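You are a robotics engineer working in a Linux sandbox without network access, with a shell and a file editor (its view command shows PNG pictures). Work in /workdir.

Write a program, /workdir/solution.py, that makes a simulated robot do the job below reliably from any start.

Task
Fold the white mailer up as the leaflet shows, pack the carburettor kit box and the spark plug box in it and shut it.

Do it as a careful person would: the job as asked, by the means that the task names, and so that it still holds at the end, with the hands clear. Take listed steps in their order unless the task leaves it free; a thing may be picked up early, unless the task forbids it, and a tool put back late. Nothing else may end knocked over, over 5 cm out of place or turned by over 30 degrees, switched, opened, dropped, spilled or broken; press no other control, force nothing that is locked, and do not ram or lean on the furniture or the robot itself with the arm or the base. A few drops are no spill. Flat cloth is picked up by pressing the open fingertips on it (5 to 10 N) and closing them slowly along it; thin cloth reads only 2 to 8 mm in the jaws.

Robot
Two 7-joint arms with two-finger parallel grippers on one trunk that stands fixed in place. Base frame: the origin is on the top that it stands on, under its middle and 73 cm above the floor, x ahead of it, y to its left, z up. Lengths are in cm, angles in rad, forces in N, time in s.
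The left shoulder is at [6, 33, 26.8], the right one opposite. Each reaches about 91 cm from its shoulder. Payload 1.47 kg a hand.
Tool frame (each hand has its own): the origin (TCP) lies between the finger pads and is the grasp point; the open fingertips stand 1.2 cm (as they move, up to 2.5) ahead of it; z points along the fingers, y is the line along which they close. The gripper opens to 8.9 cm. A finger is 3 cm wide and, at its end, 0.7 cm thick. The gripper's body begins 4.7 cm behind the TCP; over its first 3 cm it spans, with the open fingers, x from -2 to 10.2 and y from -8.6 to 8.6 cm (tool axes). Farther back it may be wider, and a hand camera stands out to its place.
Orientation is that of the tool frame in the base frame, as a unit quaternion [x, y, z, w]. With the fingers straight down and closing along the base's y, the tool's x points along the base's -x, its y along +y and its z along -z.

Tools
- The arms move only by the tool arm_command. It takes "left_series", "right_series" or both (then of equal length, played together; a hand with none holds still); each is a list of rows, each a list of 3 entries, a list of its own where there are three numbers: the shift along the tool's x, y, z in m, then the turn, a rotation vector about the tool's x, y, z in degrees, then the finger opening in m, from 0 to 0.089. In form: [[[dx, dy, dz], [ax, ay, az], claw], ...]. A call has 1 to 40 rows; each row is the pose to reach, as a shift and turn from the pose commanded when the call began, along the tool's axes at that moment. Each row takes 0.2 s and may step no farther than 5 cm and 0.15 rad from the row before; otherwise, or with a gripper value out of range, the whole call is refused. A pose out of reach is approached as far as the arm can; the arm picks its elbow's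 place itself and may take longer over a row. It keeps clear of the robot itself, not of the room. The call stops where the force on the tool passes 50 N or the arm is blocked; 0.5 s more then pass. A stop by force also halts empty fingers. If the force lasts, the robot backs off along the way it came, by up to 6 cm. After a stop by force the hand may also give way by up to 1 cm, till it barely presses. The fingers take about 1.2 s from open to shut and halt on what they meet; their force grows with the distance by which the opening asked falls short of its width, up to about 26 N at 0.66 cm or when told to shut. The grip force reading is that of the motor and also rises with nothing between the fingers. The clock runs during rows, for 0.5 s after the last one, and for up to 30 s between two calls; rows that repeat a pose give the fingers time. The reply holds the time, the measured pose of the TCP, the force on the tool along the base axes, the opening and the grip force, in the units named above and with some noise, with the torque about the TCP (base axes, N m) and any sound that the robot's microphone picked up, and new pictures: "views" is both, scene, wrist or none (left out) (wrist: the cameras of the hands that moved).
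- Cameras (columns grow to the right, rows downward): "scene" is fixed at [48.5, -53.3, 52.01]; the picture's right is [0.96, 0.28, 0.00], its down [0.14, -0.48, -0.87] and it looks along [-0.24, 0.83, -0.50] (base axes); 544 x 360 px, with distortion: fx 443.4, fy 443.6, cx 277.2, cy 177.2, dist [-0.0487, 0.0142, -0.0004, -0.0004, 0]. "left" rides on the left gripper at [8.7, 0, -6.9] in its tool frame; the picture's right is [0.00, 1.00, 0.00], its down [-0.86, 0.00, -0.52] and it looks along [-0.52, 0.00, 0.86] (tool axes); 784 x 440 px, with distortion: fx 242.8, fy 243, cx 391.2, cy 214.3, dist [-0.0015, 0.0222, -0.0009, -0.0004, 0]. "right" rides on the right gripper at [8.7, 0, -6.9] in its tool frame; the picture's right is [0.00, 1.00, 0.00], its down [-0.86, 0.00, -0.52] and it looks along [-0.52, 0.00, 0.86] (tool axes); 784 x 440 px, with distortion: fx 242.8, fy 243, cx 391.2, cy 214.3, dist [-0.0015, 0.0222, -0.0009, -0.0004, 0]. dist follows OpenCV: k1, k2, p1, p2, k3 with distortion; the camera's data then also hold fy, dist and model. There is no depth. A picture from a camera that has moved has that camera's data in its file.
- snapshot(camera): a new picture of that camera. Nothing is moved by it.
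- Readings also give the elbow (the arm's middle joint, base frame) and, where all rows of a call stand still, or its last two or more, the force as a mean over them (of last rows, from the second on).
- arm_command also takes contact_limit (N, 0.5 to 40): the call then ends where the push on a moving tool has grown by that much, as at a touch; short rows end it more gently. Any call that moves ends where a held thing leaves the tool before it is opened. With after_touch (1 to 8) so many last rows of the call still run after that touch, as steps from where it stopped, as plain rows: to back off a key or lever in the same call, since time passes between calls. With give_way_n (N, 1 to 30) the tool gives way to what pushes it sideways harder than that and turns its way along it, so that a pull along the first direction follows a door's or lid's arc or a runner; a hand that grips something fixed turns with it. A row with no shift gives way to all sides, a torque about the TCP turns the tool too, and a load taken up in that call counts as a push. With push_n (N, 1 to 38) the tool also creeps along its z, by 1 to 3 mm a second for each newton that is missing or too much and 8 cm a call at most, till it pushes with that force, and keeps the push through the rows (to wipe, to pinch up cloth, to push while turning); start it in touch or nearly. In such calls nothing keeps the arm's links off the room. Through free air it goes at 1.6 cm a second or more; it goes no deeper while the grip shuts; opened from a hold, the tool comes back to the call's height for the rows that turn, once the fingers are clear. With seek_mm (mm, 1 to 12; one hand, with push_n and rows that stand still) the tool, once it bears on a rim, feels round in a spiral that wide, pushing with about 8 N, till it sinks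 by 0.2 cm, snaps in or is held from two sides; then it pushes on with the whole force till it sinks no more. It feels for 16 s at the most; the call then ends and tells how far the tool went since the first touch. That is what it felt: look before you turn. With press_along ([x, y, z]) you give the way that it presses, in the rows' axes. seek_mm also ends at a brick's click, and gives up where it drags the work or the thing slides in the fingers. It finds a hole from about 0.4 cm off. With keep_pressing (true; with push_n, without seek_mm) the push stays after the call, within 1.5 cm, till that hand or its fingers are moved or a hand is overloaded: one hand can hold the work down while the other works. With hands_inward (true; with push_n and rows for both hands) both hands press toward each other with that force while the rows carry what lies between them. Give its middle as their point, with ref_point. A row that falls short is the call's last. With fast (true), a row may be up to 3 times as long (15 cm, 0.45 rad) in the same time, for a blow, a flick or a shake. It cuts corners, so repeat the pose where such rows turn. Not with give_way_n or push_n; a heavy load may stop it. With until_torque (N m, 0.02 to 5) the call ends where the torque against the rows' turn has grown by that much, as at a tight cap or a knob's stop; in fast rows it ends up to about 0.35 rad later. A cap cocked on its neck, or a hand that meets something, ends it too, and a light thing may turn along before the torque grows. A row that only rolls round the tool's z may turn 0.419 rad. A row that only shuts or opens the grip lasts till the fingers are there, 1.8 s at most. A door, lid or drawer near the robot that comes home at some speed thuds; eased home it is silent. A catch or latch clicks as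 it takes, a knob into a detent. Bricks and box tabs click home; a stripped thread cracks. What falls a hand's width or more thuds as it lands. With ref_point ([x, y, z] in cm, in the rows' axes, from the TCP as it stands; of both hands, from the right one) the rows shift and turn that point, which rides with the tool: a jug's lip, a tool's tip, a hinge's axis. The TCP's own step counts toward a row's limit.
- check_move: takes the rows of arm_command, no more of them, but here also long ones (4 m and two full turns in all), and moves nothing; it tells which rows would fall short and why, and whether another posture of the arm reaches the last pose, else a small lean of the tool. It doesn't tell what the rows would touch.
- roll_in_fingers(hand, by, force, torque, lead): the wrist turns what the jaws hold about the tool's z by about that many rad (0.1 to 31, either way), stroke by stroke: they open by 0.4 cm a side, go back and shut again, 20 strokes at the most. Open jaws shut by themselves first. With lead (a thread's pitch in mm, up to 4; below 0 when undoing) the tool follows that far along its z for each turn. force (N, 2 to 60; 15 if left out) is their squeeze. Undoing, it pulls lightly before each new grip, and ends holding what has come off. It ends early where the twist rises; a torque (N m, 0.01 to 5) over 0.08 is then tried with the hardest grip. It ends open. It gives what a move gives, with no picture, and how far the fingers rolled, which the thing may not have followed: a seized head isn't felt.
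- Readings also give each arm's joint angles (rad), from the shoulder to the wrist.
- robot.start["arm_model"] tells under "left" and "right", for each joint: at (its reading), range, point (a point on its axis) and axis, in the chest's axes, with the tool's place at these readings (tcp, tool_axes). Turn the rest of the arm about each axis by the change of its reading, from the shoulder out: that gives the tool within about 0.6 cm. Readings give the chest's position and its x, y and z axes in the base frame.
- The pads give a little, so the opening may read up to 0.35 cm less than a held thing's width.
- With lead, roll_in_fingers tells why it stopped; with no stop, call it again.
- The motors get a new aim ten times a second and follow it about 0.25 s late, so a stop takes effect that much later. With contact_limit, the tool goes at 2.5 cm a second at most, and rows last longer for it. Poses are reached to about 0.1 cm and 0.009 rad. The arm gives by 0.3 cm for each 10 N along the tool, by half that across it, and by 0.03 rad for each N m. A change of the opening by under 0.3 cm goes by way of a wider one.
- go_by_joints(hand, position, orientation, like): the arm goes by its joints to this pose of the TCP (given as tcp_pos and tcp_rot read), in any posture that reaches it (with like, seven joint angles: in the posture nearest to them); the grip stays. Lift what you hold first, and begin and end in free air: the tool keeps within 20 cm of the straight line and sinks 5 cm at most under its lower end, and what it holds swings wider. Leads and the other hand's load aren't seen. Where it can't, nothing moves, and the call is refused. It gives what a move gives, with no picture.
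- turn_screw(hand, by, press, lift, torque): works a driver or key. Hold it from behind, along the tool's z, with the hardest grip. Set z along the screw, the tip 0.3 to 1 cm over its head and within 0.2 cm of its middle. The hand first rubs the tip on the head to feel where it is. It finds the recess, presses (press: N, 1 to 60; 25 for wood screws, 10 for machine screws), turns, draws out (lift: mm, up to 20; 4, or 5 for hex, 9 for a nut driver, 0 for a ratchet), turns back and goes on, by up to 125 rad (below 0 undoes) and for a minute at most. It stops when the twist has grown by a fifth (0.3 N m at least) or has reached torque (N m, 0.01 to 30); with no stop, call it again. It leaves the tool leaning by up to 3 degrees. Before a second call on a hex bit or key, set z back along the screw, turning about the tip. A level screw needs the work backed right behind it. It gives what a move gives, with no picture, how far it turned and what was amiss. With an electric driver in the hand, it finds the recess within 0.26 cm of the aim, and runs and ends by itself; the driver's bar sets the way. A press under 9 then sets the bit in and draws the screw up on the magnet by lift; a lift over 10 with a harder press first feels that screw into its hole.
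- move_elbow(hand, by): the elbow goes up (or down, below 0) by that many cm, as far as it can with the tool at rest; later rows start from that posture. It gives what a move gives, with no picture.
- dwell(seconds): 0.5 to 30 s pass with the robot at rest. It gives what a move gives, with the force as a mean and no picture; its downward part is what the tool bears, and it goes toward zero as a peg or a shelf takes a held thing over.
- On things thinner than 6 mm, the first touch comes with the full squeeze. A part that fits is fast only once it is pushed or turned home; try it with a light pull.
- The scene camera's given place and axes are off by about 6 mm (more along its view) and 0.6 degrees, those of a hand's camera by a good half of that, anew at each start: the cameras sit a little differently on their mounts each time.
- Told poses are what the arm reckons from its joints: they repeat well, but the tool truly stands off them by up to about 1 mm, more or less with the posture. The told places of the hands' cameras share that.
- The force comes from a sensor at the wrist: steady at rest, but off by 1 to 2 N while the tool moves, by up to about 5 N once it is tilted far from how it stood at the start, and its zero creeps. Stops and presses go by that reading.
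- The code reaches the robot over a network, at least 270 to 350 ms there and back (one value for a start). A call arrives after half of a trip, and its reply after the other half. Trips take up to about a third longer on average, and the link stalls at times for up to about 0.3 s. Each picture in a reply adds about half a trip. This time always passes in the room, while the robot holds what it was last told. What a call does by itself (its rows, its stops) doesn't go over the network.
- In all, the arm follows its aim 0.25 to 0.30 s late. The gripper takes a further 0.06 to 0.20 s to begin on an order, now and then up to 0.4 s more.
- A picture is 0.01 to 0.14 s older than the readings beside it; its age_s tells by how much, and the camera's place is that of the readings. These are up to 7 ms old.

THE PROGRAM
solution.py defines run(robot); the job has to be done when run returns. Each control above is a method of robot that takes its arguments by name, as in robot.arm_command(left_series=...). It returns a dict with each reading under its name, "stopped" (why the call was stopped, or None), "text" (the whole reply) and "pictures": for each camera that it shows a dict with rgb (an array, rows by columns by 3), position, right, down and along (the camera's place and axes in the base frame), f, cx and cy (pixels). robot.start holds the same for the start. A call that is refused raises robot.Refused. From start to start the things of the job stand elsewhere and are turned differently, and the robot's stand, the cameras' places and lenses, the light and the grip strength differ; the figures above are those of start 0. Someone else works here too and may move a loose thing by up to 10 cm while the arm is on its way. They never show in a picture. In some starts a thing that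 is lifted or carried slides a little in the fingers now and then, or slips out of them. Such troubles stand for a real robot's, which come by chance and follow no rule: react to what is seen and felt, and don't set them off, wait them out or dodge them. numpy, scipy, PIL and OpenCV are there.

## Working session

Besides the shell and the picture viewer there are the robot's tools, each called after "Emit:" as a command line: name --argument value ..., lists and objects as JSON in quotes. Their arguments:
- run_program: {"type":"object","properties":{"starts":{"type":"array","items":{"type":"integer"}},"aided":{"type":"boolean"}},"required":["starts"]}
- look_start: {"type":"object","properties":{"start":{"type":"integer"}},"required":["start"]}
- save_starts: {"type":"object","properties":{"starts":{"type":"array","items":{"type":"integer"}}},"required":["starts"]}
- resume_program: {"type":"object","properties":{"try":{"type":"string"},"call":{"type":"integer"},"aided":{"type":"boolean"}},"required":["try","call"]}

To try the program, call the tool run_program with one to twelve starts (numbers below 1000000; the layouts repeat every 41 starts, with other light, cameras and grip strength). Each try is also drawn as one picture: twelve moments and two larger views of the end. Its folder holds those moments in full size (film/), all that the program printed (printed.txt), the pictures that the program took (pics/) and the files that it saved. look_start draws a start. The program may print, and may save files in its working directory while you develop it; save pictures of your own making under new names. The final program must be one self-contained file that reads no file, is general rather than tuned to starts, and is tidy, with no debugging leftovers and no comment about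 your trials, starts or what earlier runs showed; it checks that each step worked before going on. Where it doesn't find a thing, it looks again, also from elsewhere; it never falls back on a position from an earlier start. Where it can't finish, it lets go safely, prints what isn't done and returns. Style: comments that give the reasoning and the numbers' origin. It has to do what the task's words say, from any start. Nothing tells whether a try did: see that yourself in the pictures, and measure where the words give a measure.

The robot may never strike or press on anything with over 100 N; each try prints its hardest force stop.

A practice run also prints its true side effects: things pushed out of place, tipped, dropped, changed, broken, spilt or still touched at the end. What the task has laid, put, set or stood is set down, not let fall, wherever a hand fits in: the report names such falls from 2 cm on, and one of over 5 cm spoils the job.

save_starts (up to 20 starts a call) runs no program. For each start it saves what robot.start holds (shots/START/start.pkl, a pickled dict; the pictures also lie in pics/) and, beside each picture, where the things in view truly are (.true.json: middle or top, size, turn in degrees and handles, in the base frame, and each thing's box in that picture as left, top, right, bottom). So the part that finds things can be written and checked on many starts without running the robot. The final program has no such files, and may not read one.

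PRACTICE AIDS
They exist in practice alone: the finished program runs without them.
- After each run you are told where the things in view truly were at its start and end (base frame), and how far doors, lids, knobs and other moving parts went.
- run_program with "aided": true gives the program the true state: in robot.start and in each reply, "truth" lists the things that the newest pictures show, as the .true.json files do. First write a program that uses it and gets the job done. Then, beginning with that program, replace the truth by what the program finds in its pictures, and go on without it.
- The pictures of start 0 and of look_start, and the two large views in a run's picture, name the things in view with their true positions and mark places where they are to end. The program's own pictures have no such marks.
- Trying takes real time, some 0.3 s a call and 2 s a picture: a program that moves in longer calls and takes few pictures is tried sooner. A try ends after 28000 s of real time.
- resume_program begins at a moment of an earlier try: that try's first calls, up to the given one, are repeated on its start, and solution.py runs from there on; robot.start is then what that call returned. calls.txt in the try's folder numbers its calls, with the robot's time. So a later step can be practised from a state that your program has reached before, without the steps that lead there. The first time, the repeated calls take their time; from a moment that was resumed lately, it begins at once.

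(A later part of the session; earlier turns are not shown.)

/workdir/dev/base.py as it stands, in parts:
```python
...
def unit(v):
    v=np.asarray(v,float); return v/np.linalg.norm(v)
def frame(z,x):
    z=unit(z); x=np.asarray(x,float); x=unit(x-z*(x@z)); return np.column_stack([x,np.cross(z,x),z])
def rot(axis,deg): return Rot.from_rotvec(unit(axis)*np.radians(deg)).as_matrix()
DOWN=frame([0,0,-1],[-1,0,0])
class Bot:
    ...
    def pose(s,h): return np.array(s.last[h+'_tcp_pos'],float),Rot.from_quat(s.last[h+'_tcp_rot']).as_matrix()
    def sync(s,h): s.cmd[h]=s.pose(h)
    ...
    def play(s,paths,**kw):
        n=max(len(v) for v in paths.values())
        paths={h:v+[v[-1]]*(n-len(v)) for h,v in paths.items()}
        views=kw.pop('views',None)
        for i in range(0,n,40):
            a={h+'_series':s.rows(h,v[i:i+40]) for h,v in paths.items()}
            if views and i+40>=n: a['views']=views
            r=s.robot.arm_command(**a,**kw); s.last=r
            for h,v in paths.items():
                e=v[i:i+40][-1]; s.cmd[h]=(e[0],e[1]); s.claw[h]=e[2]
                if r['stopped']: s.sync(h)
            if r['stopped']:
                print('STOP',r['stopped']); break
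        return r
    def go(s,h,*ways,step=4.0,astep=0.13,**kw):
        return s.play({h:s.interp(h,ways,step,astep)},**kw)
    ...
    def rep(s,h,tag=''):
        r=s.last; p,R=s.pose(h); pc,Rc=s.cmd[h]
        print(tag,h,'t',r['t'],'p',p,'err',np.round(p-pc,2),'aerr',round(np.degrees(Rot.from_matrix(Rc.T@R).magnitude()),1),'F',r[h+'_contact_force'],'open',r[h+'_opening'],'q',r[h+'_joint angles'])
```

View /workdir/pics/m0.png

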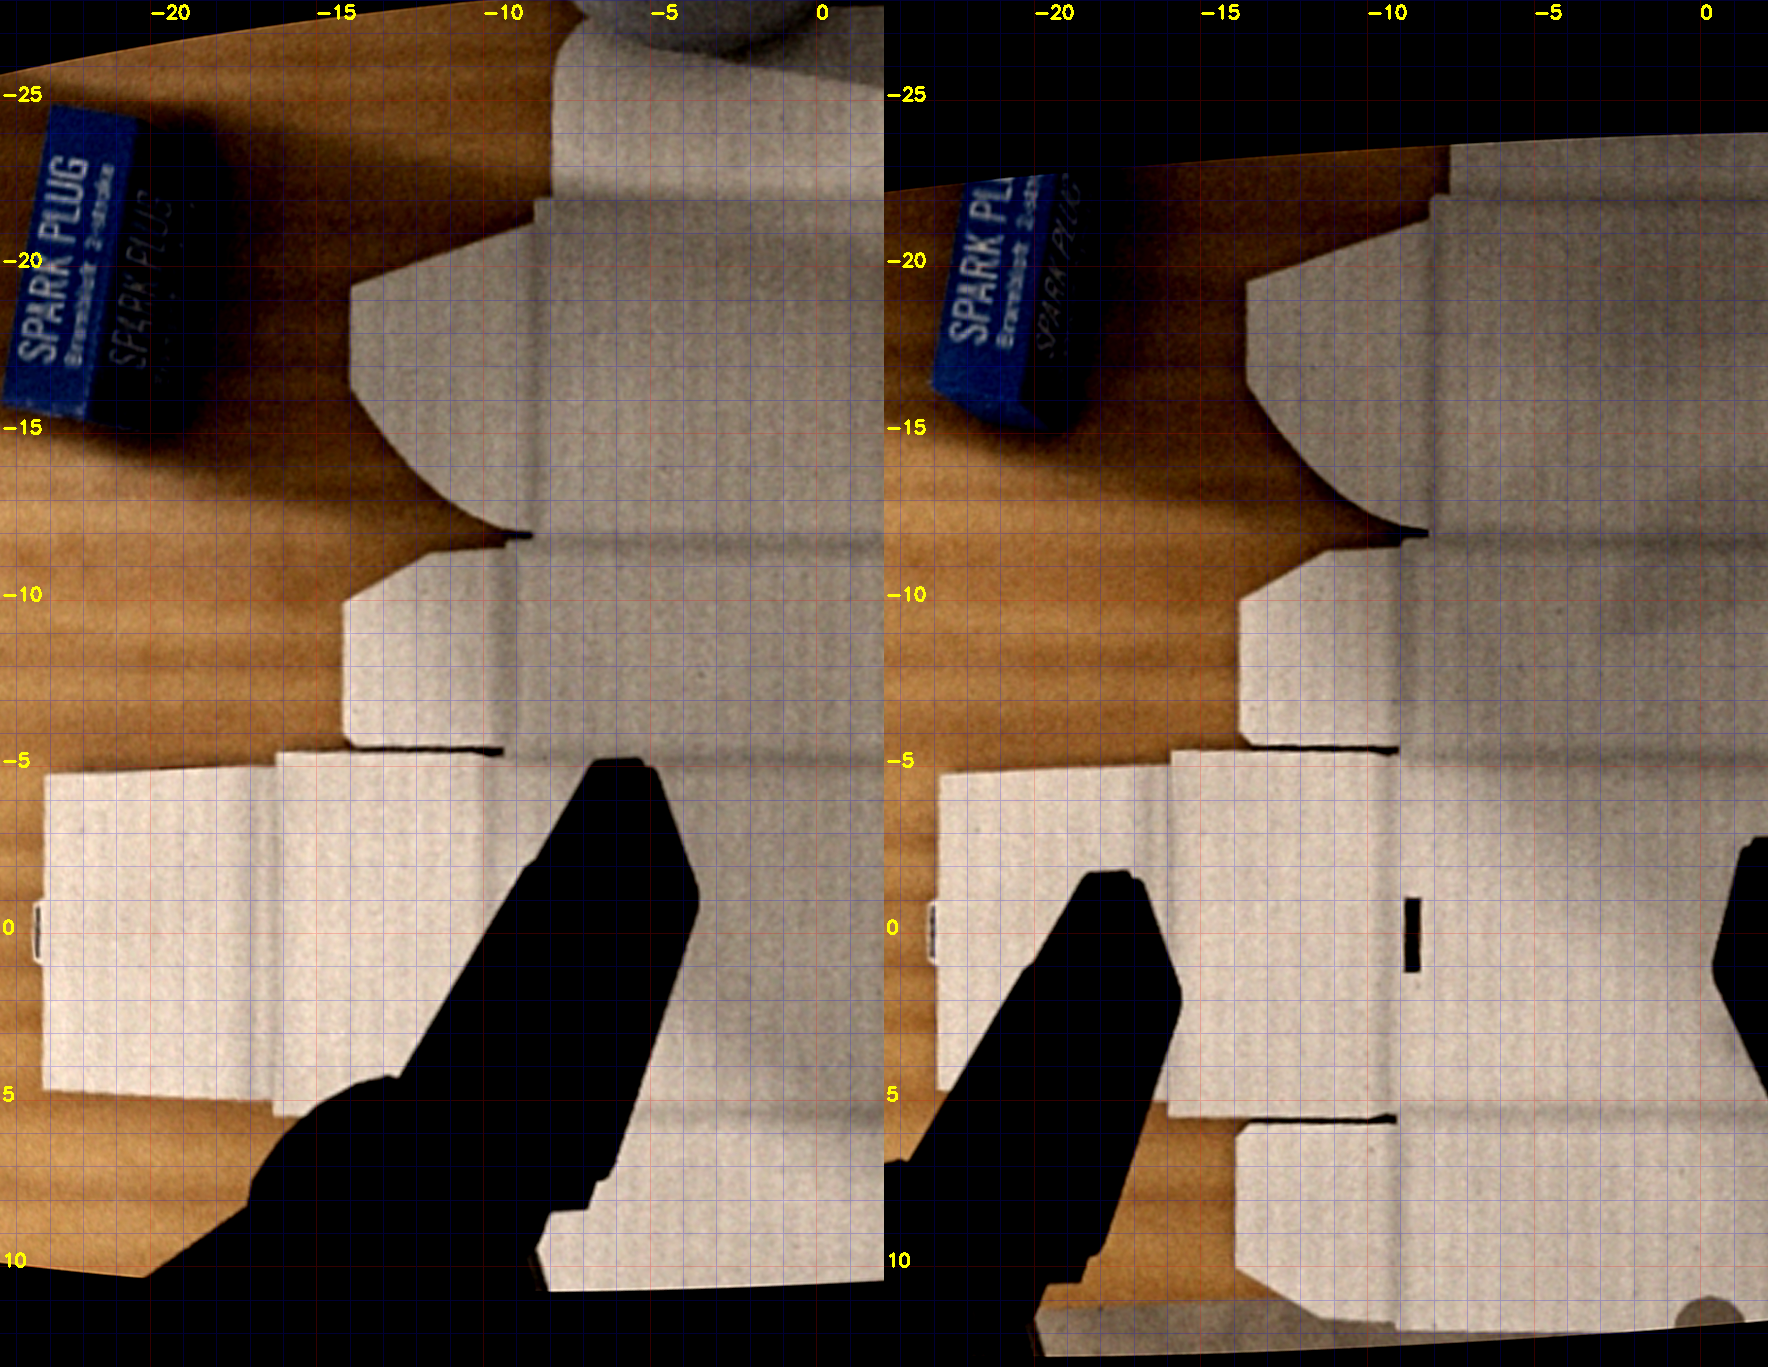

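View /workdir/pics/m1.png

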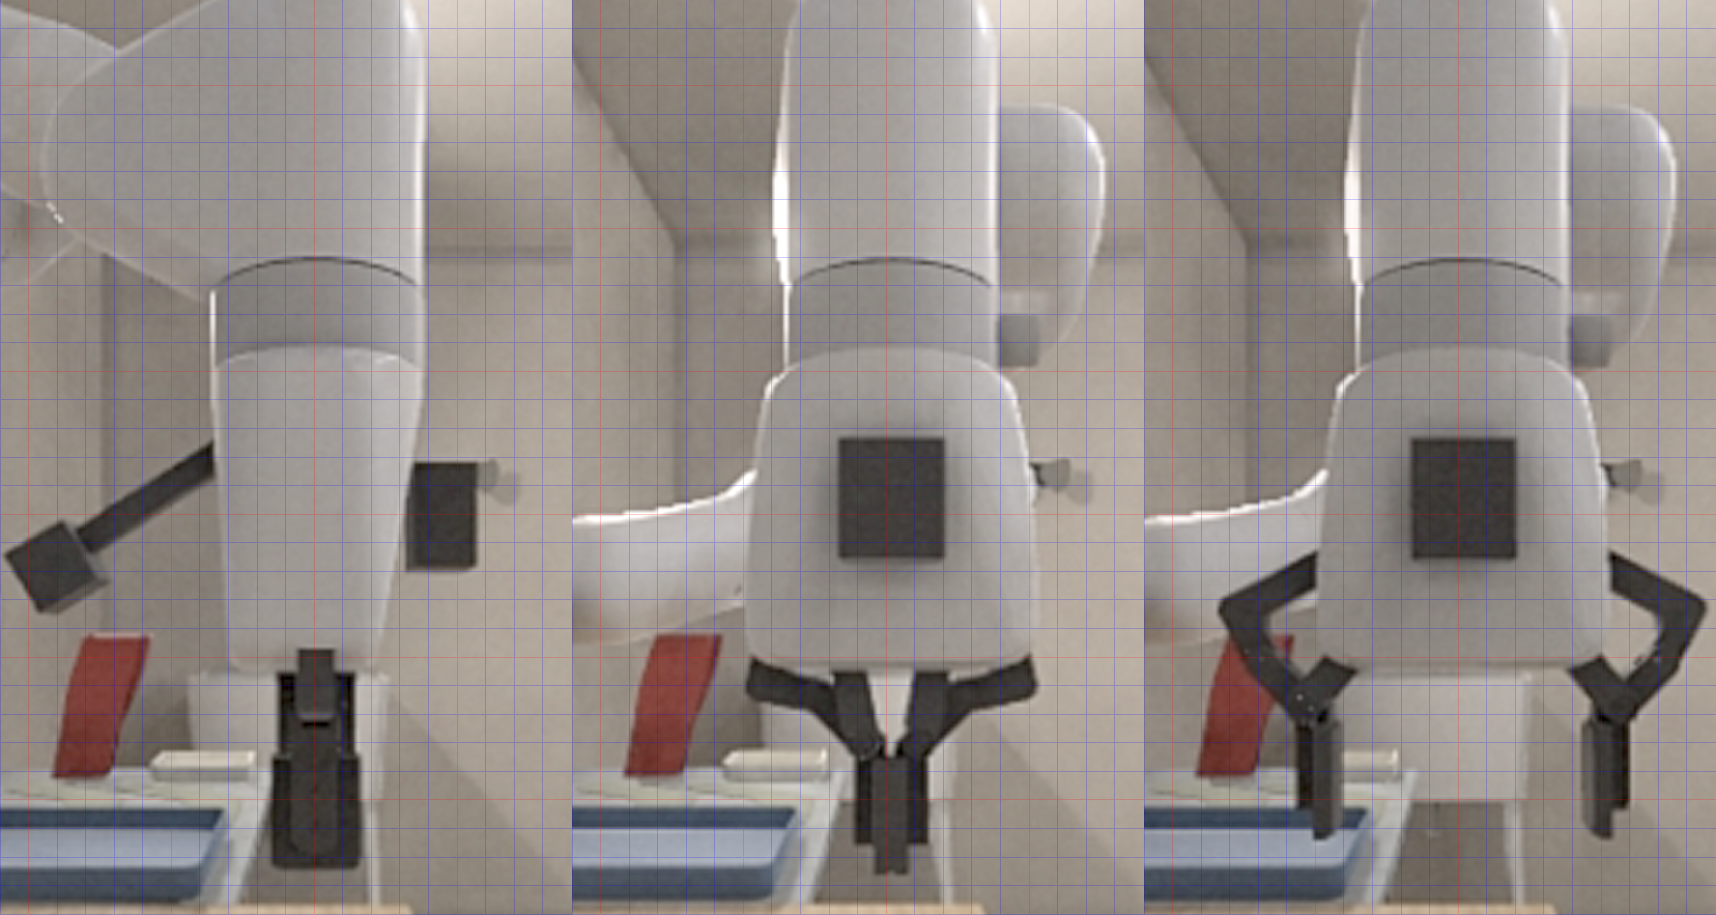

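```bash
cd /workdir
cd dev && cat >> base.py <<'EOF'
    def joints(s,h,p,R,elbow=0.0,claw=None):
        q=ik(s.robot.start['arm_model'][h],h,np.asarray(p,float),R)
        s.last=s.robot.go_by_joints(hand=h,position=[float(x) for x in p],orientation=Rot.from_matrix(R).as_quat().tolist(),like=[float(x) for x in q])
        s.cmd[h]=(np.asarray(p,float),R)
        if s.last['stopped']: print('STOP',s.last['stopped']); s.sync(h)
def fk(m,q):
    R=np.eye(3); t=np.array([0,0,26.8]); pts=[]; ax=[]
    for a,p,d in zip(m['axis'],m['point'],np.asarray(q)-m['at']):
        a=unit(a); p=np.array(p); pts.append(R@p+t); ax.append(R@a)
        Q=Rot.from_rotvec(a*d).as_matrix(); t=R@(p-Q@p)+t; R=R@Q
    return R@np.array(m['tcp'])+t,R@np.array(m['tool_axes']).T,np.array(pts),np.array(ax)
def ik(m,h,p,R,q0=None):
    sg=1 if h=='right' else -1
    az=np.arctan2(p[1]+33*sg,p[0]-6)
    a1=az*m['axis'][0][2]
    q=np.array([a1,-0.2,0,2.0,0,1.3,0]) if q0 is None else np.array(q0,float)
    if q0 is None:
        best=max(np.linspace(-3,3,25),key=lambda a:np.trace(fk(m,[*q[:6],a])[1].T@R)); q[6]=best
    for i in range(80):
        pp,RR,pts,ax=fk(m,q)
        e=np.r_[(p-pp)/30,Rot.from_matrix(R@RR.T).as_rotvec()]
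        J=np.vstack([np.cross(ax,pp-pts).T/30,ax.T]); Ji=J.T@np.linalg.inv(J@J.T+1e-3*np.eye(6))
        g=np.zeros(7); g[2]=-0.3*q[2]; g[4]=-0.1*q[4]
        d=Ji@e+(np.eye(7)-Ji@J)@g; q=q+d*min(1,0.3/max(1e-9,np.abs(d).max()))
    q[6]=(q[6]+np.pi)%(2*np.pi)-np.pi
    return q
def tip(w):
    return 1.2+np.sqrt(5.5**2-(3.5465-(8.9-w)/2)**2)-4.204
Z=np.array([0,0,1.0])
def truth(r):
    return {t['name'].replace('white mailer','').strip() or 'base':t for t in r.get('truth',[])}
def angles(r,tag=''):
    T=truth(r)
    sh=lambda n:''.join(w[0] for w in n.split()) if n!='lid' else 'lid'
    print(tag,'|',' '.join(f"{sh(n)}={t['now']:.0f}" for n,t in T.items() if 'now' in t and abs(t['now'])>0.4),'|',*( [T['base']['centre'],T['base']['yaw'],'tilt',T['base']['tilt']] if 'base' in T else []))
class Frame:
    def __init__(s,o,yaw):
        a=np.radians(yaw); s.o=np.array([o[0],o[1],0.]); s.R=np.array([[np.sin(a),np.cos(a),0],[-np.cos(a),np.sin(a),0],[0,0,1]])
    def at(s,tipm,Rm,w=0,claw=None):
        """pose whose fingertip middle is at tipm (mailer frame)"""
        R=s.R@Rm; return (s.o+s.R@np.asarray(tipm,float)-R[:,2]*tip(w),R,w if claw is None else claw)
    def inv(s,b,h):
        p,R=b.pose(h); return s.R.T@(p+R[:,2]*tip(b.last[h+'_opening'])-s.o)
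def hand(cam_deg,lean_deg=0,lean_dir=0):
    """fingers down, camera toward cam_deg, wrist leaning toward lean_dir by lean_deg"""
    c=np.radians(cam_deg); d=np.radians(lean_dir)
    return rot([-np.sin(d),np.cos(d),0],lean_deg)@frame([0,0,-1],[np.cos(c),np.sin(c),0])
def show(b,M,h,tag=''):
    r=b.last; print(tag,h,'t',r['t'],'tip',np.round(M.inv(b,h),2),'F',np.round(M.R.T@np.array(r[h+'_contact_force']),1),'w',r[h+'_opening'],('SOUND '+str(r['sound'])) if r.get('sound') else '')
EOF
cat > e3.py <<'EOF'
def run(robot):
    b=Bot(robot); M=Frame([19.4,-3.2],91)
    print(list(b.last.keys()))
    H=hand(0,25,90)
    b.go('left',M.at([2,12,20],DOWN))
    b.joints('left',*M.at([2,12,15],hand(30,25,90))[:2]); b.rep('left')
    b.go('left',M.at([2,12,2],hand(30,25,90)))
    b.go('left',M.at([2,12,0],hand(30,25,90)),contact_limit=3); show(b,M,'left','touch')
    r=b.go('left',(None,),(None,),(None,),(None,),push_n=12,keep_pressing=True); show(b,M,'left','press'); print(r['text'][-400:])
    G=hand(180)
    b.go('right',M.at([14,-5,15],G),M.at([14,-5,1.5],G))
    b.go('right',M.at([14,-5,-0.5],G),contact_limit=2); show(b,M,'right','table')
    b.go('right',M.at([14,-5,0.08],G))
    r=b.go('right',M.at([12.5,-5,0.08],G),contact_limit=3,views='wrist'); show(b,M,'right','edge'); angles(r)
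    u0=M.inv(b,'right')[0]
    for th in (10,20,30,45,60):
        a=np.radians(th)
        r=b.go('right',M.at([u0-6.3*(1-np.cos(a))-0.05,-5,0.08+6.3*np.sin(a)],G),step=0.3,views='wrist'); show(b,M,'right',th); angles(r)
    r=b.go('right',M.at([u0+1,-5,7],G),(None,),(None,),views='both'); angles(r,'released')
EOF
cat base.py e3.py > ../solution.py
```

```text
(no output)
```

Emit:
run_program --starts '[29]' --aided true

```text
start 29: the program ran to its end; ended at 34 s after 15 calls; force stops 0; side effects: mailer right side is still touched; picture: runs/006_start29/film.png
truly, at the start (base frame, cm): white mailer middle [19.4, -3.2, 0.2], turned 91.0 degrees; carburettor kit box middle [29.0, 36.7, 0.9], turned -117.0 degrees; white mailer inside top [19.0, -3.3, 0.3], turned 91.0 degrees; spark plug box middle [34.1, -21.1, 1.1], turned 41.0 degrees; white mailer left front ear middle [27.8, -14.3, 0.2], turned to -0.0 degrees (shut 90.0, open 0.0); white mailer right front ear middle [27.2, 8.2, 0.2], turned to -0.0 degrees (shut 90.0, open 0.0); white mailer front wall middle [27.6, -3.0, 0.2], turned to 0.0 degrees (shut 90.0, open 0.0); white mailer left wall top middle [19.7, -19.2, 0.2], turned to -0.0 degrees (shut 90.0, open 0.0); white mailer left inner wall middle [19.8, -22.6, 0.2], turned to -0.0 degrees (shut 90.0, open 0.0); white mailer left outer wall middle [19.7, -15.7, 0.2], turned to -0.0 degrees (shut 90.0, open 0.0); white mailer right inner wall middle [18.9, 16.1, 0.2], turned to -0.0 degrees (shut 90.0, open 0.0); white mailer right wall top middle [19.0, 12.7, 0.2], turned to -0.0 degrees (shut 90.0, open 0.0); white mailer right outer wall middle [19.1, 9.3, 0.2], turned to -0.0 degrees (shut 90.0, open 0.0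); white mailer left back ear middle [11.5, -14.7, 0.2], turned to 0.0 degrees (shut 90.0, open 0.0); white mailer right back ear middle [10.9, 7.8, 0.2], turned to 0.0 degrees (shut 90.0, open 0.0); white mailer back wall middle [11.0, -3.4, 0.2], turned to -0.0 degrees (shut 90.0, open 0.0)
truly, at the end (base frame, cm): white mailer middle [19.2, -3.4, 0.2], turned 90.0 degrees; carburettor kit box middle [29.0, 36.7, 0.9], turned -117.0 degrees; white mailer inside top [18.8, -3.4, 0.3], turned 90.0 degrees; spark plug box middle [34.1, -21.1, 1.1], turned 41.0 degrees; white mailer right outer wall middle [19.1, 9.1, 0.2], turned to -0.0 degrees (shut 90.0, open 0.0); white mailer right wall top middle [19.0, 12.5, 0.2], turned to 0.5 degrees (shut 90.0, open 0.0); white mailer right front ear middle [27.2, 7.9, 0.2], turned to 0.0 degrees (shut 90.0, open 0.0); white mailer right inner wall middle [19.0, 15.9, 0.2], turned to -0.0 degrees (shut 90.0, open 0.0); white mailer right back ear middle [10.9, 7.8, 0.2], turned to 0.0 degrees (shut 90.0, open 0.0); white mailer front wall middle [27.4, -3.4, 0.2], turned to 0.0 degrees (shut 90.0, open 0.0); white mailer left front ear middle [27.4, -14.6, 0.2], turned to -0.0 degrees (shut 90.0, open 0.0); white mailer back wall middle [10.8, -3.5, 0.2], turned to -0.0 degrees (shut 90.0, open 0.0); white mailer left outer wall middle [19.3, -15.9, 0.2], turned to 0.0 degrees (shut 90.0, open 0.0); white mailer right lid wing middle [2.6, 6.9, 0.2], turned to 0.0 degrees (shut 90.0, open 0.0); white mailer left wall top middle [19.3, -19.4, 0.2], turned to -0.0 degrees (shut 90.0, open 0.0); white mailer left inner wall middle [19.3, -22.8, 0.2], turned to -0.0 degrees (shut 90.0, open 0.0)
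truly, parts that move: white mailer left front ear turns from 90 (shut) to 0 (open) degrees: -0 at the start, -0 to -0 on the way, -0 at the end; white mailer right front ear turns from 90 (shut) to 0 (open) degrees: -0 at the start, -0 to -0 on the way, 0 at the end; white mailer front wall turns from 90 (shut) to 0 (open) degrees: 0 at the start, 0 to 0 on the way, 0 at the end; white mailer left wall top turns from 90 (shut) to 0 (open) degrees: -0 at the start, -0 to -0 on the way, -0 at the end; white mailer left inner wall turns from 90 (shut) to 0 (open) degrees: -0 at the start, -0 to -0 on the way, -0 at the end; white mailer left outer wall turns from 90 (shut) to 0 (open) degrees: -0 at the start, -0 to -0 on the way, 0 at the end; white mailer right inner wall turns from 90 (shut) to 0 (open) degrees: -0 at the start, -0 to -0 on the way, -0 at the end; white mailer right wall top turns from 90 (shut) to 0 (open) degrees: -0 at the start, -0 to 0.5 on the way, 0.5 at the end
['stopped', 'text', 't', 'left_tcp_pos', 'left_tcp_rot', 'left_contact_force', 'left_ft_torque', 'left_opening', 'left_finger_force', 'left_joint angles', 'left_elbow', 'right_tcp_pos', 'right_tcp_rot', 'right_contact_force', 'right_ft_torque', 'right_opening', 'right_finger_force', 'right_joint angles', 'right_elbow', 'chest position', 'chest axes', 'truth', 'pictures', 'arm_model']
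 left t 7.1 p [21.18  9.85 17.15] err [ 0.01 -0.01 -0.04] aerr 0.2 F [0.2, 0.0, 0.2] open 0.0 q [0.89, -0.976, -0.093, 3.056, 0.312, 0.752, 1.171]
STOP stopped in row 1 (left hand): the force on the tool changed by as much as was asked; the commanded pose now lies on the row's line, as far along as the tool got
touch left t 11.7 tip [ 1.95 12.02  0.77] F [0.  0.6 1.7] w 0.0 
press left t 13.4 tip [ 1.98 11.84  0.66] F [-0.9  3.7 10.3] w 0.0 
0.1]
right_mean force: [0.2, -0.12, -0.05]
right_ft_torque: [0.03, 0.03, 0.01]
right_opening: 8.89
right_finger_force: 0.1
right_joint angles: [1.398, -0.545, -0.862, 2.222, -0.419, 1.318, -2.416]
right_elbow: [7.81, -45.83, 53.59]
left joints allow a turn about the tool's z of: [6.283, -0.698]
chest position: [0.01, 0.0, 26.8]
chest axes: [[1.0, 0.0, 0.0001], [0.0, 1.0, 0.0], [-0.0001, 0.0, 1.0]]
STOP stopped in row 1 (right hand): the force on the tool changed by as much as was asked; the commanded pose now lies on the row's line, as far along as the tool got
table right t 18.3 tip [14.01 -4.97  0.05] F [-0.4 -0.3  1. ] w 0.0 
STOP stopped in row 1 (right hand): the force on the tool changed by as much as was asked; the commanded pose now lies on the row's line, as far along as the tool got
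edge right t 21.3 tip [12.73 -5.03  0.03] F [ 0.2 -0.   0.1] w 0.0 
 | rwt=0 | [19.2, -3.4, 0.2] 90.0 tilt 0
10 right t 23.2 tip [12.51 -5.01  1.17] F [ 0.2 -0.   0.1] w 0.0 
 | rwt=0 | [19.2, -3.4, 0.2] 90.0 tilt 0
20 right t 25.0 tip [12.27 -5.06  2.27] F [ 0.3  0.2 -0.4] w 0.0 
 | rwt=0 | [19.2, -3.4, 0.2] 90.0 tilt 0
30 right t 26.9 tip [11.75 -4.98  3.25] F [ 0.3 -0.2 -0.1] w 0.0 
 | rwt=0 | [19.2, -3.4, 0.2] 90.0 tilt 0
45 right t 29.3 tip [10.82 -5.    4.57] F [ 0.2 -0.  -0.1] w 0.0 
 | rwt=0 | [19.2, -3.4, 0.2] 90.0 tilt 0
60 right t 31.6 tip [ 9.55 -5.06  5.54] F [ 0.4 -0.   0.1] w 0.0 
 | rwt=0 | [19.2, -3.4, 0.2] 90.0 tilt 0
released | rwt=0 | [19.2, -3.4, 0.2] 90.0 tilt 0
```

```bash
cd /workdir/dev && sed -i "s/print('STOP',r\['stopped'\]); break/print('STOP',r['stopped'][:70]) if 'as much as was asked' not in r['stopped'] else None; break/" base.py && python3 - <<'EOF'
import re
s=open('base.py').read()
s=s.replace("""                print('STOP',r['stopped'][:70]) if 'as much as was asked' not in r['stopped'] else None; break""","""                if 'as much as was asked' not in r['stopped']: print('STOP',r['stopped'][:90])
                break""")
s=s.replace("""                if r['stopped']: s.sync(h)
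""","""                if r['stopped'] or 'push_n' in kw or 'give_way_n' in kw: s.sync(h)
                elif np.linalg.norm(s.pose(h)[0]-e[0])>1.2: print('SHORT',h,np.round(s.pose(h)[0]-e[0],1)); s.sync(h)
""")
open('base.py','w').write(s)
EOF
cat > e3.py <<'EOF'
def run(robot):
    b=Bot(robot); M=Frame([19.4,-3.2],91)
    H=hand(90)
    b.go('left',M.at([0,12,20],DOWN))
    b.joints('left',*M.at([0,12,15],H)[:2]); b.rep('left')
    b.go('left',M.at([0,12,1.2],H,8.5))
    b.go('left',M.at([0,12,0],H,8.5),contact_limit=3,step=0.15); show(b,M,'left','touch')
    r=b.go('left',(None,),(None,),(None,),(None,),push_n=20,keep_pressing=True); show(b,M,'left','press')
    G=hand(180)
    b.go('right',M.at([13.5,-2,15],G),M.at([13.5,-2,1.5],G))
    b.go('right',M.at([13.5,-2,0.1],G))
    r=b.go('right',M.at([13.0,-2,0.1],G),views='wrist'); show(b,M,'right','edge'); angles(r)
    r=b.go('right',(None,),(None,),(None,),push_n=3,press_along=[1,0,0],views='wrist'); show(b,M,'right','push'); angles(r)
    for i in range(6):
        p=M.inv(b,'right')
        r=b.go('right',M.at(p+[0,0,0.8],G),step=0.2,push_n=3,press_along=[1,0,0],views='wrist'); show(b,M,'right',i); angles(r)
    p=M.inv(b,'right')
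    r=b.go('right',M.at(p+[4,0,2],G),(None,),(None,),views='both'); angles(r,'released')
EOF
cat base.py e3.py > ../solution.py
```

```text
(no output)
```

Emit:
run_program --starts '[29]' --aided true

```text
start 29: the program ran to its end; ended at 36 s after 16 calls; force stops 0; side effects: mailer right side is still touched; picture: runs/007_start29/film.png
truly, at the start (base frame, cm): white mailer middle [19.4, -3.2, 0.2], turned 91.0 degrees; carburettor kit box middle [29.0, 36.7, 0.9], turned -117.0 degrees; white mailer inside top [19.0, -3.3, 0.3], turned 91.0 degrees; spark plug box middle [34.1, -21.1, 1.1], turned 41.0 degrees; white mailer left front ear middle [27.8, -14.3, 0.2], turned to -0.0 degrees (shut 90.0, open 0.0); white mailer right front ear middle [27.2, 8.2, 0.2], turned to -0.0 degrees (shut 90.0, open 0.0); white mailer front wall middle [27.6, -3.0, 0.2], turned to 0.0 degrees (shut 90.0, open 0.0); white mailer left wall top middle [19.7, -19.2, 0.2], turned to -0.0 degrees (shut 90.0, open 0.0); white mailer left inner wall middle [19.8, -22.6, 0.2], turned to -0.0 degrees (shut 90.0, open 0.0); white mailer left outer wall middle [19.7, -15.7, 0.2], turned to -0.0 degrees (shut 90.0, open 0.0); white mailer right inner wall middle [18.9, 16.1, 0.2], turned to -0.0 degrees (shut 90.0, open 0.0); white mailer right wall top middle [19.0, 12.7, 0.2], turned to -0.0 degrees (shut 90.0, open 0.0); white mailer right outer wall middle [19.1, 9.3, 0.2], turned to -0.0 degrees (shut 90.0, open 0.0); white mailer left back ear middle [11.5, -14.7, 0.2], turned to 0.0 degrees (shut 90.0, open 0.0); white mailer right back ear middle [10.9, 7.8, 0.2], turned to 0.0 degrees (shut 90.0, open 0.0); white mailer back wall middle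 [11.0, -3.4, 0.2], turned to -0.0 degrees (shut 90.0, open 0.0)
truly, at the end (base frame, cm): white mailer middle [19.3, -3.4, 0.2], turned 91.0 degrees; carburettor kit box middle [29.0, 36.7, 0.9], turned -117.0 degrees; white mailer inside top [18.9, -3.4, 0.3], turned 91.0 degrees; spark plug box middle [34.1, -21.1, 1.1], turned 41.0 degrees; white mailer right outer wall middle [19.1, 9.1, 0.1], turned to -0.0 degrees (shut 90.0, open 0.0); white mailer right wall top middle [19.0, 12.6, 0.2], turned to 0.5 degrees (shut 90.0, open 0.0); white mailer right inner wall middle [19.0, 16.0, 0.2], turned to -0.0 degrees (shut 90.0, open 0.0); white mailer right front ear middle [27.3, 8.0, 0.2], turned to 1.3 degrees (shut 90.0, open 0.0); white mailer right back ear middle [11.0, 7.7, 0.2], turned to 1.2 degrees (shut 90.0, open 0.0); white mailer front wall middle [27.6, -3.2, 0.2], turned to 0.8 degrees (shut 90.0, open 0.0); white mailer left front ear middle [27.7, -14.5, 0.2], turned to -0.0 degrees (shut 90.0, open 0.0); white mailer back wall middle [11.0, -3.5, 0.2], turned to 0.0 degrees (shut 90.0, open 0.0); white mailer right lid wing middle [2.7, 6.8, 0.2], turned to 1.4 degrees (shut 90.0, open 0.0); white mailer left outer wall middle [19.6, -15.9, 0.2], turned to 0.0 degrees (shut 90.0, open 0.0); white mailer lid middle [2.9, -3.7, 0.2], turned to 0.2 degrees (shut 90.0, open 0.0); white mailer left wall top middle [19.6, -19.4, 0.2], turned to -0.0 degrees (shut 90.0, open 0.0)
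truly, parts that move: white mailer left front ear turns from 90 (shut) to 0 (open) degrees: -0 at the start, -0 to -0 on the way, -0 at the end; white mailer right front ear turns from 90 (shut) to 0 (open) degrees: -0 at the start, -0 to 1.4 on the way, 1.3 at the end; white mailer front wall turns from 90 (shut) to 0 (open) degrees: 0 at the start, 0 to 2.7 on the way, 0.8 at the end; white mailer left wall top turns from 90 (shut) to 0 (open) degrees: -0 at the start, -0 to -0 on the way, -0 at the end; white mailer left inner wall turns from 90 (shut) to 0 (open) degrees: -0 at the start, -0 to -0 on the way, -0 at the end; white mailer left outer wall turns from 90 (shut) to 0 (open) degrees: -0 at the start, -0 to -0 on the way, 0 at the end; white mailer right inner wall turns from 90 (shut) to 0 (open) degrees: -0 at the start, -0 to -0 on the way, -0 at the end; white mailer right wall top turns from 90 (shut) to 0 (open) degrees: -0 at the start, -0 to 0.5 on the way, 0.5 at the end
 left t 8.6 p [19.21  8.81 17.39] err [ 0.02  0.01 -0.03] aerr 0.2 F [0.1, -0.1, 0.3] open 0.0 q [0.997, -0.637, 0.072, 2.759, 0.051, 1.021, 2.616]
touch left t 12.6 tip [-0.02 12.02  0.43] F [-0.2 -0.3  0.7] w 8.48 
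press left t 14.9 tip [ 0.08 11.96  0.31] F [-1.   6.  20.5] w 8.97 
edge right t 19.8 tip [13.02 -1.95  0.11] F [ 0.1 -0.2  0. ] w 0.0 
 | rwt=0 | [19.4, -3.3, 0.2] 91.0 tilt 0
push right t 21.5 tip [12.86 -2.06  0.15] F [ 3.4 -0.2 -0.1] w 0.0 
 | rwt=0 | [19.3, -3.4, 0.2] 91.0 tilt 0
0 right t 23.6 tip [12.82 -2.    0.84] F [ 2.  -0.6 -0.7] w 0.0 
 | row=2 rwt=0 fw=3 rfe=1 rbe=2 rlw=1 | [19.3, -3.4, 0.4] 91.0 tilt 2
1 right t 25.7 tip [12.63 -2.01  1.7 ] F [0.4 0.1 0.2] w 0.0 
 | rwt=0 fw=1 rfe=1 rbe=1 rlw=1 | [19.3, -3.4, 0.2] 91.0 tilt 0
2 right t 27.8 tip [12.03 -2.03  2.47] F [ 0.1 -0.2  0. ] w 0.0 
 | rwt=0 fw=1 rfe=1 rbe=1 rlw=1 | [19.3, -3.4, 0.2] 91.0 tilt 0
3 right t 29.8 tip [11.53 -2.    3.27] F [ 0.1 -0.2  0. ] w 0.0 
 | rwt=0 fw=1 rfe=1 rbe=1 rlw=1 | [19.3, -3.4, 0.2] 91.0 tilt 0
4 right t 31.9 tip [10.89 -2.04  4.11] F [ 0.2  0.1 -0.1] w 0.0 
 | rwt=0 fw=1 rfe=1 rbe=1 rlw=1 | [19.3, -3.4, 0.2] 91.0 tilt 0
5 right t 34.0 tip [10.29 -1.95  4.91] F [ 0.1 -0.  -0.2] w 0.0 
 | rwt=0 fw=1 rfe=1 rbe=1 rlw=1 | [19.3, -3.4, 0.2] 91.0 tilt 0
released | rwt=0 rfe=1 rbe=1 fw=1 rlw=1 | [19.3, -3.4, 0.2] 91.0 tilt 0
```

```bash
cd /workdir/dev && cat > e3.py <<'EOF'
def run(robot):
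    b=Bot(robot); M=Frame([25.7,4.9],93)
    H=hand(90,15,150)
    b.go('left',M.at([0,12,20],DOWN))
    b.joints('left',*M.at([-2,3,15],H)[:2]); b.rep('left')
    b.go('left',M.at([-2,3,1.4],H))
    b.go('left',M.at([-2,3,0],H),contact_limit=3,step=0.15); show(b,M,'left','touch')
    r=b.go('left',(None,),(None,),(None,),(None,),push_n=25,keep_pressing=True,press_along=(H.T@[0,0,-1]).tolist()); show(b,M,'left','press')
    G=hand(270,10,0)
    b.joints('right',*M.at([14,3,15],G)[:2]); b.rep('right')
    for G,F,ue in ((hand(270,10,0),6,12.3),(hand(270,10,0),12,12.3)):
        b.go('right',M.at([13.5,3,5],G),M.at([13.5,3,0.2],G))
        r=b.go('right',M.at([ue,3,0.2],G),views='both'); show(b,M,'right','edge'); angles(r)
        al=(G.T@[-1,0,0]).tolist()
        r=b.go('right',(None,),(None,),(None,),push_n=F,press_along=al); show(b,M,'right','push')
        for i in range(7):
            p=M.inv(b,'right')
            r=b.go('right',M.at(p+[0,0,0.2 if i<3 else 0.8],G),step=0.1,push_n=F,press_along=al,views='wrist'); show(b,M,'right',i); angles(r)
            if r['right_contact_force'][0]<1.5: break
        p=M.inv(b,'right')
        r=b.go('right',M.at(p+[3,0,0],G),(None,),(None,),views='wrist'); angles(r,'released')
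        if truth(r)['front wall']['now']>5: break
EOF
cat base.py e3.py > ../solution.py
```

```text
(no output)
```

Emit:
run_program --starts '[12]' --aided true

```text
start 12: the program ran to its end; ended at 36 s after 16 calls; force stops 1, the hardest at 50 N; side effects: mailer is still touched; picture: runs/008_start12/film.png
truly, at the start (base frame, cm): white mailer middle [25.7, 4.9, 0.2], turned 93.0 degrees; carburettor kit box middle [25.3, 32.6, 0.9], turned -18.0 degrees; white mailer inside top [25.3, 4.9, 0.3], turned 93.0 degrees; spark plug box middle [17.1, -28.6, 1.1], turned -62.0 degrees; white mailer right front ear middle [33.3, 16.5, 0.2], turned to -0.0 degrees (shut 90.0, open 0.0); white mailer right wall top middle [24.9, 20.9, 0.2], turned to -0.0 degrees (shut 90.0, open 0.0); white mailer right outer wall middle [25.1, 17.4, 0.2], turned to -0.0 degrees (shut 90.0, open 0.0); white mailer right inner wall middle [24.8, 24.3, 0.2], turned to -0.0 degrees (shut 90.0, open 0.0); white mailer front wall middle [34.0, 5.3, 0.2], turned to 0.0 degrees (shut 90.0, open 0.0); white mailer left front ear middle [34.4, -5.9, 0.2], turned to -0.0 degrees (shut 90.0, open 0.0); white mailer left wall top middle [26.5, -11.1, 0.2], turned to -0.0 degrees (shut 90.0, open 0.0); white mailer left inner wall middle [26.6, -14.5, 0.2], turned to -0.0 degrees (shut 90.0, open 0.0); white mailer left outer wall middle [26.3, -7.6, 0.2], turned to -0.0 degrees (shut 90.0, open 0.0); white mailer right back ear middle [17.0, 15.7, 0.2], turned to 0.0 degrees (shut 90.0, open 0.0); white mailer left back ear middle [18.1, -6.7, 0.2], turned to 0.0 degrees (shut 90.0, open 0.0); white mailer back wall middle [17.4, 4.5, 0.2], turned to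 -0.0 degrees (shut 90.0, open 0.0)
truly, at the end (base frame, cm): white mailer middle [25.8, 4.8, 0.2], turned 93.0 degrees; carburettor kit box middle [25.3, 32.6, 0.9], turned -18.0 degrees; white mailer inside top [25.4, 4.8, 0.3], turned 93.0 degrees; spark plug box middle [17.1, -28.6, 1.1], turned -62.0 degrees; white mailer front wall middle [34.1, 5.2, 0.2], turned to -0.0 degrees (shut 90.0, open 0.0); white mailer back wall middle [17.5, 4.4, 0.2], turned to 0.0 degrees (shut 90.0, open 0.0); white mailer right outer wall middle [25.2, 17.3, 0.2], turned to 0.1 degrees (shut 90.0, open 0.0); white mailer right back ear middle [17.1, 15.6, 0.2], turned to 0.1 degrees (shut 90.0, open 0.0); white mailer right front ear middle [33.4, 16.4, 0.2], turned to 0.0 degrees (shut 90.0, open 0.0); white mailer right wall top middle [25.0, 20.8, 0.2], turned to -0.0 degrees (shut 90.0, open 0.0); white mailer lid middle [9.4, 4.0, 0.2], turned to -0.0 degrees (shut 90.0, open 0.0); white mailer left front ear middle [34.5, -6.1, 0.2], turned to 0.0 degrees (shut 90.0, open 0.0); white mailer left back ear middle [18.2, -6.8, 0.2], turned to 0.0 degrees (shut 90.0, open 0.0); white mailer right lid wing middle [8.9, 14.5, 0.2], turned to 0.0 degrees (shut 90.0, open 0.0); white mailer left outer wall middle [26.4, -7.7, 0.2], turned to 0.0 degrees (shut 90.0, open 0.0); white mailer right inner wall middle [24.9, 24.2, 0.2], turned to -0.0 degrees (shut 90.0, open 0.0)
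truly, parts that move: white mailer right front ear turns from 90 (shut) to 0 (open) degrees: -0 at the start, -0 to -0 on the way, 0 at the end; white mailer right wall top turns from 90 (shut) to 0 (open) degrees: -0 at the start, -0 to -0 on the way, -0 at the end; white mailer right outer wall turns from 90 (shut) to 0 (open) degrees: -0 at the start, -0 to 0.1 on the way, 0.1 at the end; white mailer right inner wall turns from 90 (shut) to 0 (open) degrees: -0 at the start, -0 to -0 on the way, -0 at the end; white mailer front wall turns from 90 (shut) to 0 (open) degrees: 0 at the start, 0 to 0 on the way, -0 at the end; white mailer left front ear turns from 90 (shut) to 0 (open) degrees: -0 at the start, -0 to -0 on the way, 0 at the end; white mailer left wall top turns from 90 (shut) to 0 (open) degrees: -0 at the start, -0 to -0 on the way, -0 at the end; white mailer left inner wall turns from 90 (shut) to 0 (open) degrees: -0 at the start, -0 to -0 on the way, -0 at the end
 left t 8.7 p [22.97  8.08 17.3 ] err [-0.02  0.   -0.04] aerr 0.3 F [0.0, 0.1, 0.0] open 0.0 q [0.948, -0.731, 0.115, 2.889, -0.096, 0.759, 2.724]
touch left t 12.7 tip [-1.95  2.97  0.54] F [0.  0.2 1.9] w 0.0 
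STOP stopped in row 3 (left hand): the force on the tool passed its limit at 50 N (the readings
press left t 14.0 tip [-1.89  2.9   0.51] F [-1.3  2.1  5.3] w 0.0 
 right t 20.4 p [39.93  8.65 17.37] err [-0.01 -0.   -0.01] aerr 0.2 F [-0.1, -0.2, -0.2] open 8.88 q [0.817, 0.365, 0.024, 1.707, 0.127, 1.196, 2.306]
edge right t 23.3 tip [12.32  3.    0.16] F [0.1 0.1 0.5] w 0.0 
 |  | [25.8, 4.8, 0.2] 93.0 tilt 0
push right t 25.0 tip [11.6   2.99  0.35] F [1.6 0.  2.4] w 0.0 
0 right t 26.2 tip [11.2   2.99  0.41] F [ 1.  -0.7  1.5] w 0.0 
 |  | [25.8, 4.8, 0.2] 93.0 tilt 0
released |  | [25.8, 4.8, 0.2] 93.0 tilt 0
edge right t 30.7 tip [12.33  2.96  0.23] F [0.  0.1 0. ] w 0.0 
 |  | [25.8, 4.8, 0.2] 93.0 tilt 0
push right t 32.4 tip [11.09  3.08  0.43] F [ 1.6 -0.4  3.3] w 0.0 
0 right t 33.7 tip [10.27  2.97  0.43] F [ 0.5 -0.   1.9] w 0.0 
 |  | [25.8, 4.8, 0.2] 93.0 tilt 0
released |  | [25.8, 4.8, 0.2] 93.0 tilt 0
```

```bash
cd /workdir/dev && cat > e3.py <<'EOF'
def run(robot):
    b=Bot(robot); M=Frame([25.7,4.9],93)
    H=hand(90,20,150)
    b.go('left',M.at([0,12,20],DOWN))
    b.joints('left',*M.at([-2,3,15],H)[:2])
    b.go('left',M.at([-2,3,1.4],H))
    b.go('left',M.at([-2,3,0],H),contact_limit=3,step=0.1); show(b,M,'left','touch')
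    p=M.inv(b,'left')
    r=b.go('left',M.at(p-[0,0,0.7],H),(None,),(None,),step=0.2); show(b,M,'left','press')
    G=hand(270)
    b.go('right',(None,None,0))
    b.joints('right',*M.at([14,3,15],G)[:2])
    for G,d in ((hand(270),0.2),(hand(270),0.4)):
        b.go('right',M.at([13,3,5],G),M.at([13,3,0.05],G))
        r=b.go('right',M.at([11.5,3,0.05],G),step=0.06,contact_limit=2,views='both'); show(b,M,'right','edge'); angles(r)
        p=M.inv(b,'right')-[d,0,0]
        r=b.go('right',M.at(p,G),(None,),(None,)); show(b,M,'right','push')
        for th in (2,4,7,10,15,20,30,40):
            a=np.radians(th)
            r=b.go('right',M.at(p+[-6.3*(1-np.cos(a)),0,6.3*np.sin(a)],G),step=0.2,views='wrist'); show(b,M,'right',th); angles(r)
            if th>5 and truth(r)['front wall']['now']<2: break
        p=M.inv(b,'right')
        r=b.go('right',M.at(p+[3,0,0],G),(None,),(None,),views='wrist'); angles(r,'released')
        if truth(r)['front wall']['now']>5: break
EOF
cat base.py e3.py > ../solution.py
```

```text
(no output)
```

Emit:
run_program --starts '[12]' --aided true

```text
start 12: the program ran to its end; ended at 51 s after 21 calls; force stops 0; side effects: none; picture: runs/009_start12/film.png
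truly, at the start (base frame, cm): white mailer middle [25.7, 4.9, 0.2], turned 93.0 degrees; carburettor kit box middle [25.3, 32.6, 0.9], turned -18.0 degrees; white mailer inside top [25.3, 4.9, 0.3], turned 93.0 degrees; spark plug box middle [17.1, -28.6, 1.1], turned -62.0 degrees; white mailer right front ear middle [33.3, 16.5, 0.2], turned to -0.0 degrees (shut 90.0, open 0.0); white mailer right wall top middle [24.9, 20.9, 0.2], turned to -0.0 degrees (shut 90.0, open 0.0); white mailer right outer wall middle [25.1, 17.4, 0.2], turned to -0.0 degrees (shut 90.0, open 0.0); white mailer right inner wall middle [24.8, 24.3, 0.2], turned to -0.0 degrees (shut 90.0, open 0.0); white mailer front wall middle [34.0, 5.3, 0.2], turned to 0.0 degrees (shut 90.0, open 0.0); white mailer left front ear middle [34.4, -5.9, 0.2], turned to -0.0 degrees (shut 90.0, open 0.0); white mailer left wall top middle [26.5, -11.1, 0.2], turned to -0.0 degrees (shut 90.0, open 0.0); white mailer left inner wall middle [26.6, -14.5, 0.2], turned to -0.0 degrees (shut 90.0, open 0.0); white mailer left outer wall middle [26.3, -7.6, 0.2], turned to -0.0 degrees (shut 90.0, open 0.0); white mailer right back ear middle [17.0, 15.7, 0.2], turned to 0.0 degrees (shut 90.0, open 0.0); white mailer left back ear middle [18.1, -6.7, 0.2], turned to 0.0 degrees (shut 90.0, open 0.0); white mailer back wall middle [17.4, 4.5, 0.2], turned to -0.0 degrees (shut 90.0, open 0.0)
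truly, at the end (base frame, cm): white mailer middle [24.9, 4.8, 0.2], turned 93.0 degrees; carburettor kit box middle [25.3, 32.6, 0.9], turned -18.0 degrees; white mailer inside top [24.5, 4.8, 0.3], turned 93.0 degrees; spark plug box middle [17.1, -28.6, 1.1], turned -62.0 degrees; white mailer back wall middle [16.6, 4.4, 0.2], turned to -0.0 degrees (shut 90.0, open 0.0); white mailer front wall middle [33.1, 5.3, 0.2], turned to -0.0 degrees (shut 90.0, open 0.0); white mailer right outer wall middle [24.2, 17.3, 0.2], turned to 0.0 degrees (shut 90.0, open 0.0); white mailer right back ear middle [16.1, 15.6, 0.2], turned to 0.0 degrees (shut 90.0, open 0.0); white mailer right front ear middle [32.4, 16.5, 0.2], turned to 0.0 degrees (shut 90.0, open 0.0); white mailer right wall top middle [24.0, 20.8, 0.2], turned to -0.0 degrees (shut 90.0, open 0.0); white mailer lid middle [8.4, 4.0, 0.2], turned to 0.0 degrees (shut 90.0, open 0.0); white mailer left outer wall middle [25.5, -7.6, 0.2], turned to 0.0 degrees (shut 90.0, open 0.0); white mailer left back ear middle [17.3, -6.8, 0.2], turned to 0.0 degrees (shut 90.0, open 0.0); white mailer left front ear middle [33.6, -6.0, 0.2], turned to -0.0 degrees (shut 90.0, open 0.0); white mailer right lid wing middle [7.9, 14.5, 0.2], turned to 0.0 degrees (shut 90.0, open 0.0); white mailer right inner wall middle [23.8, 24.2, 0.2], turned to -0.0 degrees (shut 90.0, open 0.0)
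truly, parts that move: white mailer right front ear turns from 90 (shut) to 0 (open) degrees: -0 at the start, -0 to -0 on the way, 0 at the end; white mailer right wall top turns from 90 (shut) to 0 (open) degrees: -0 at the start, -0 to -0 on the way, -0 at the end; white mailer right outer wall turns from 90 (shut) to 0 (open) degrees: -0 at the start, -0 to -0 on the way, 0 at the end; white mailer right inner wall turns from 90 (shut) to 0 (open) degrees: -0 at the start, -0 to -0 on the way, -0 at the end; white mailer front wall turns from 90 (shut) to 0 (open) degrees: 0 at the start, 0 to 0 on the way, -0 at the end; white mailer left front ear turns from 90 (shut) to 0 (open) degrees: -0 at the start, -0 to -0 on the way, -0 at the end; white mailer left wall top turns from 90 (shut) to 0 (open) degrees: -0 at the start, -0 to -0 on the way, -0 at the end; white mailer left inner wall turns from 90 (shut) to 0 (open) degrees: -0 at the start, -0 to -0 on the way, -0 at the end
SHORT left [ 0.1 -0.3  2.4]
touch left t 13.4 tip [-1.9   2.64  2.37] F [ 0.   0.2 -0.1] w 0.0 
SHORT left [ 0.4 -0.5  1.1]
press left t 15.8 tip [-1.44  2.04  2.77] F [-0.  -0.1 -0.1] w 0.0 
edge right t 32.3 tip [11.49  3.    0.1 ] F [ 0.6 -0.  -0.1] w 0.0 
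 |  | [25.1, 4.9, 0.2] 93.0 tilt 0
push right t 34.0 tip [11.27  3.    0.09] F [ 0.1 -0.5  0.1] w 0.0 
2 right t 35.3 tip [11.26  2.99  0.31] F [-0.1 -0.5 -0.2] w 0.0 
 |  | [24.9, 4.8, 0.2] 93.0 tilt 0
4 right t 36.7 tip [11.25  2.95  0.52] F [-0.2  0.1 -0.3] w 0.0 
 |  | [24.9, 4.8, 0.2] 93.0 tilt 0
7 right t 38.0 tip [11.25  2.98  0.84] F [-0.2  0.   0.2] w 0.0 
 |  | [24.9, 4.8, 0.2] 93.0 tilt 0
released |  | [24.9, 4.8, 0.2] 93.0 tilt 0
edge right t 43.1 tip [12.95  2.95  0.09] F [-0.7 -0.3  0.4] w 0.0 
 |  | [24.9, 4.8, 0.2] 93.0 tilt 0
push right t 44.8 tip [12.52  3.    0.1 ] F [ 0.5 -0.2 -0.5] w 0.0 
2 right t 46.1 tip [12.52  2.98  0.32] F [-0.  -0.1 -0.1] w 0.0 
 |  | [24.9, 4.8, 0.2] 93.0 tilt 0
4 right t 47.5 tip [12.52  2.98  0.49] F [-0.1  0.1 -0.1] w 0.0 
 |  | [24.9, 4.8, 0.2] 93.0 tilt 0
7 right t 48.9 tip [12.51  2.97  0.8 ] F [-0.2 -0.3 -0.5] w 0.0 
 |  | [24.9, 4.8, 0.2] 93.0 tilt 0
released |  | [24.9, 4.8, 0.2] 93.0 tilt 0
```

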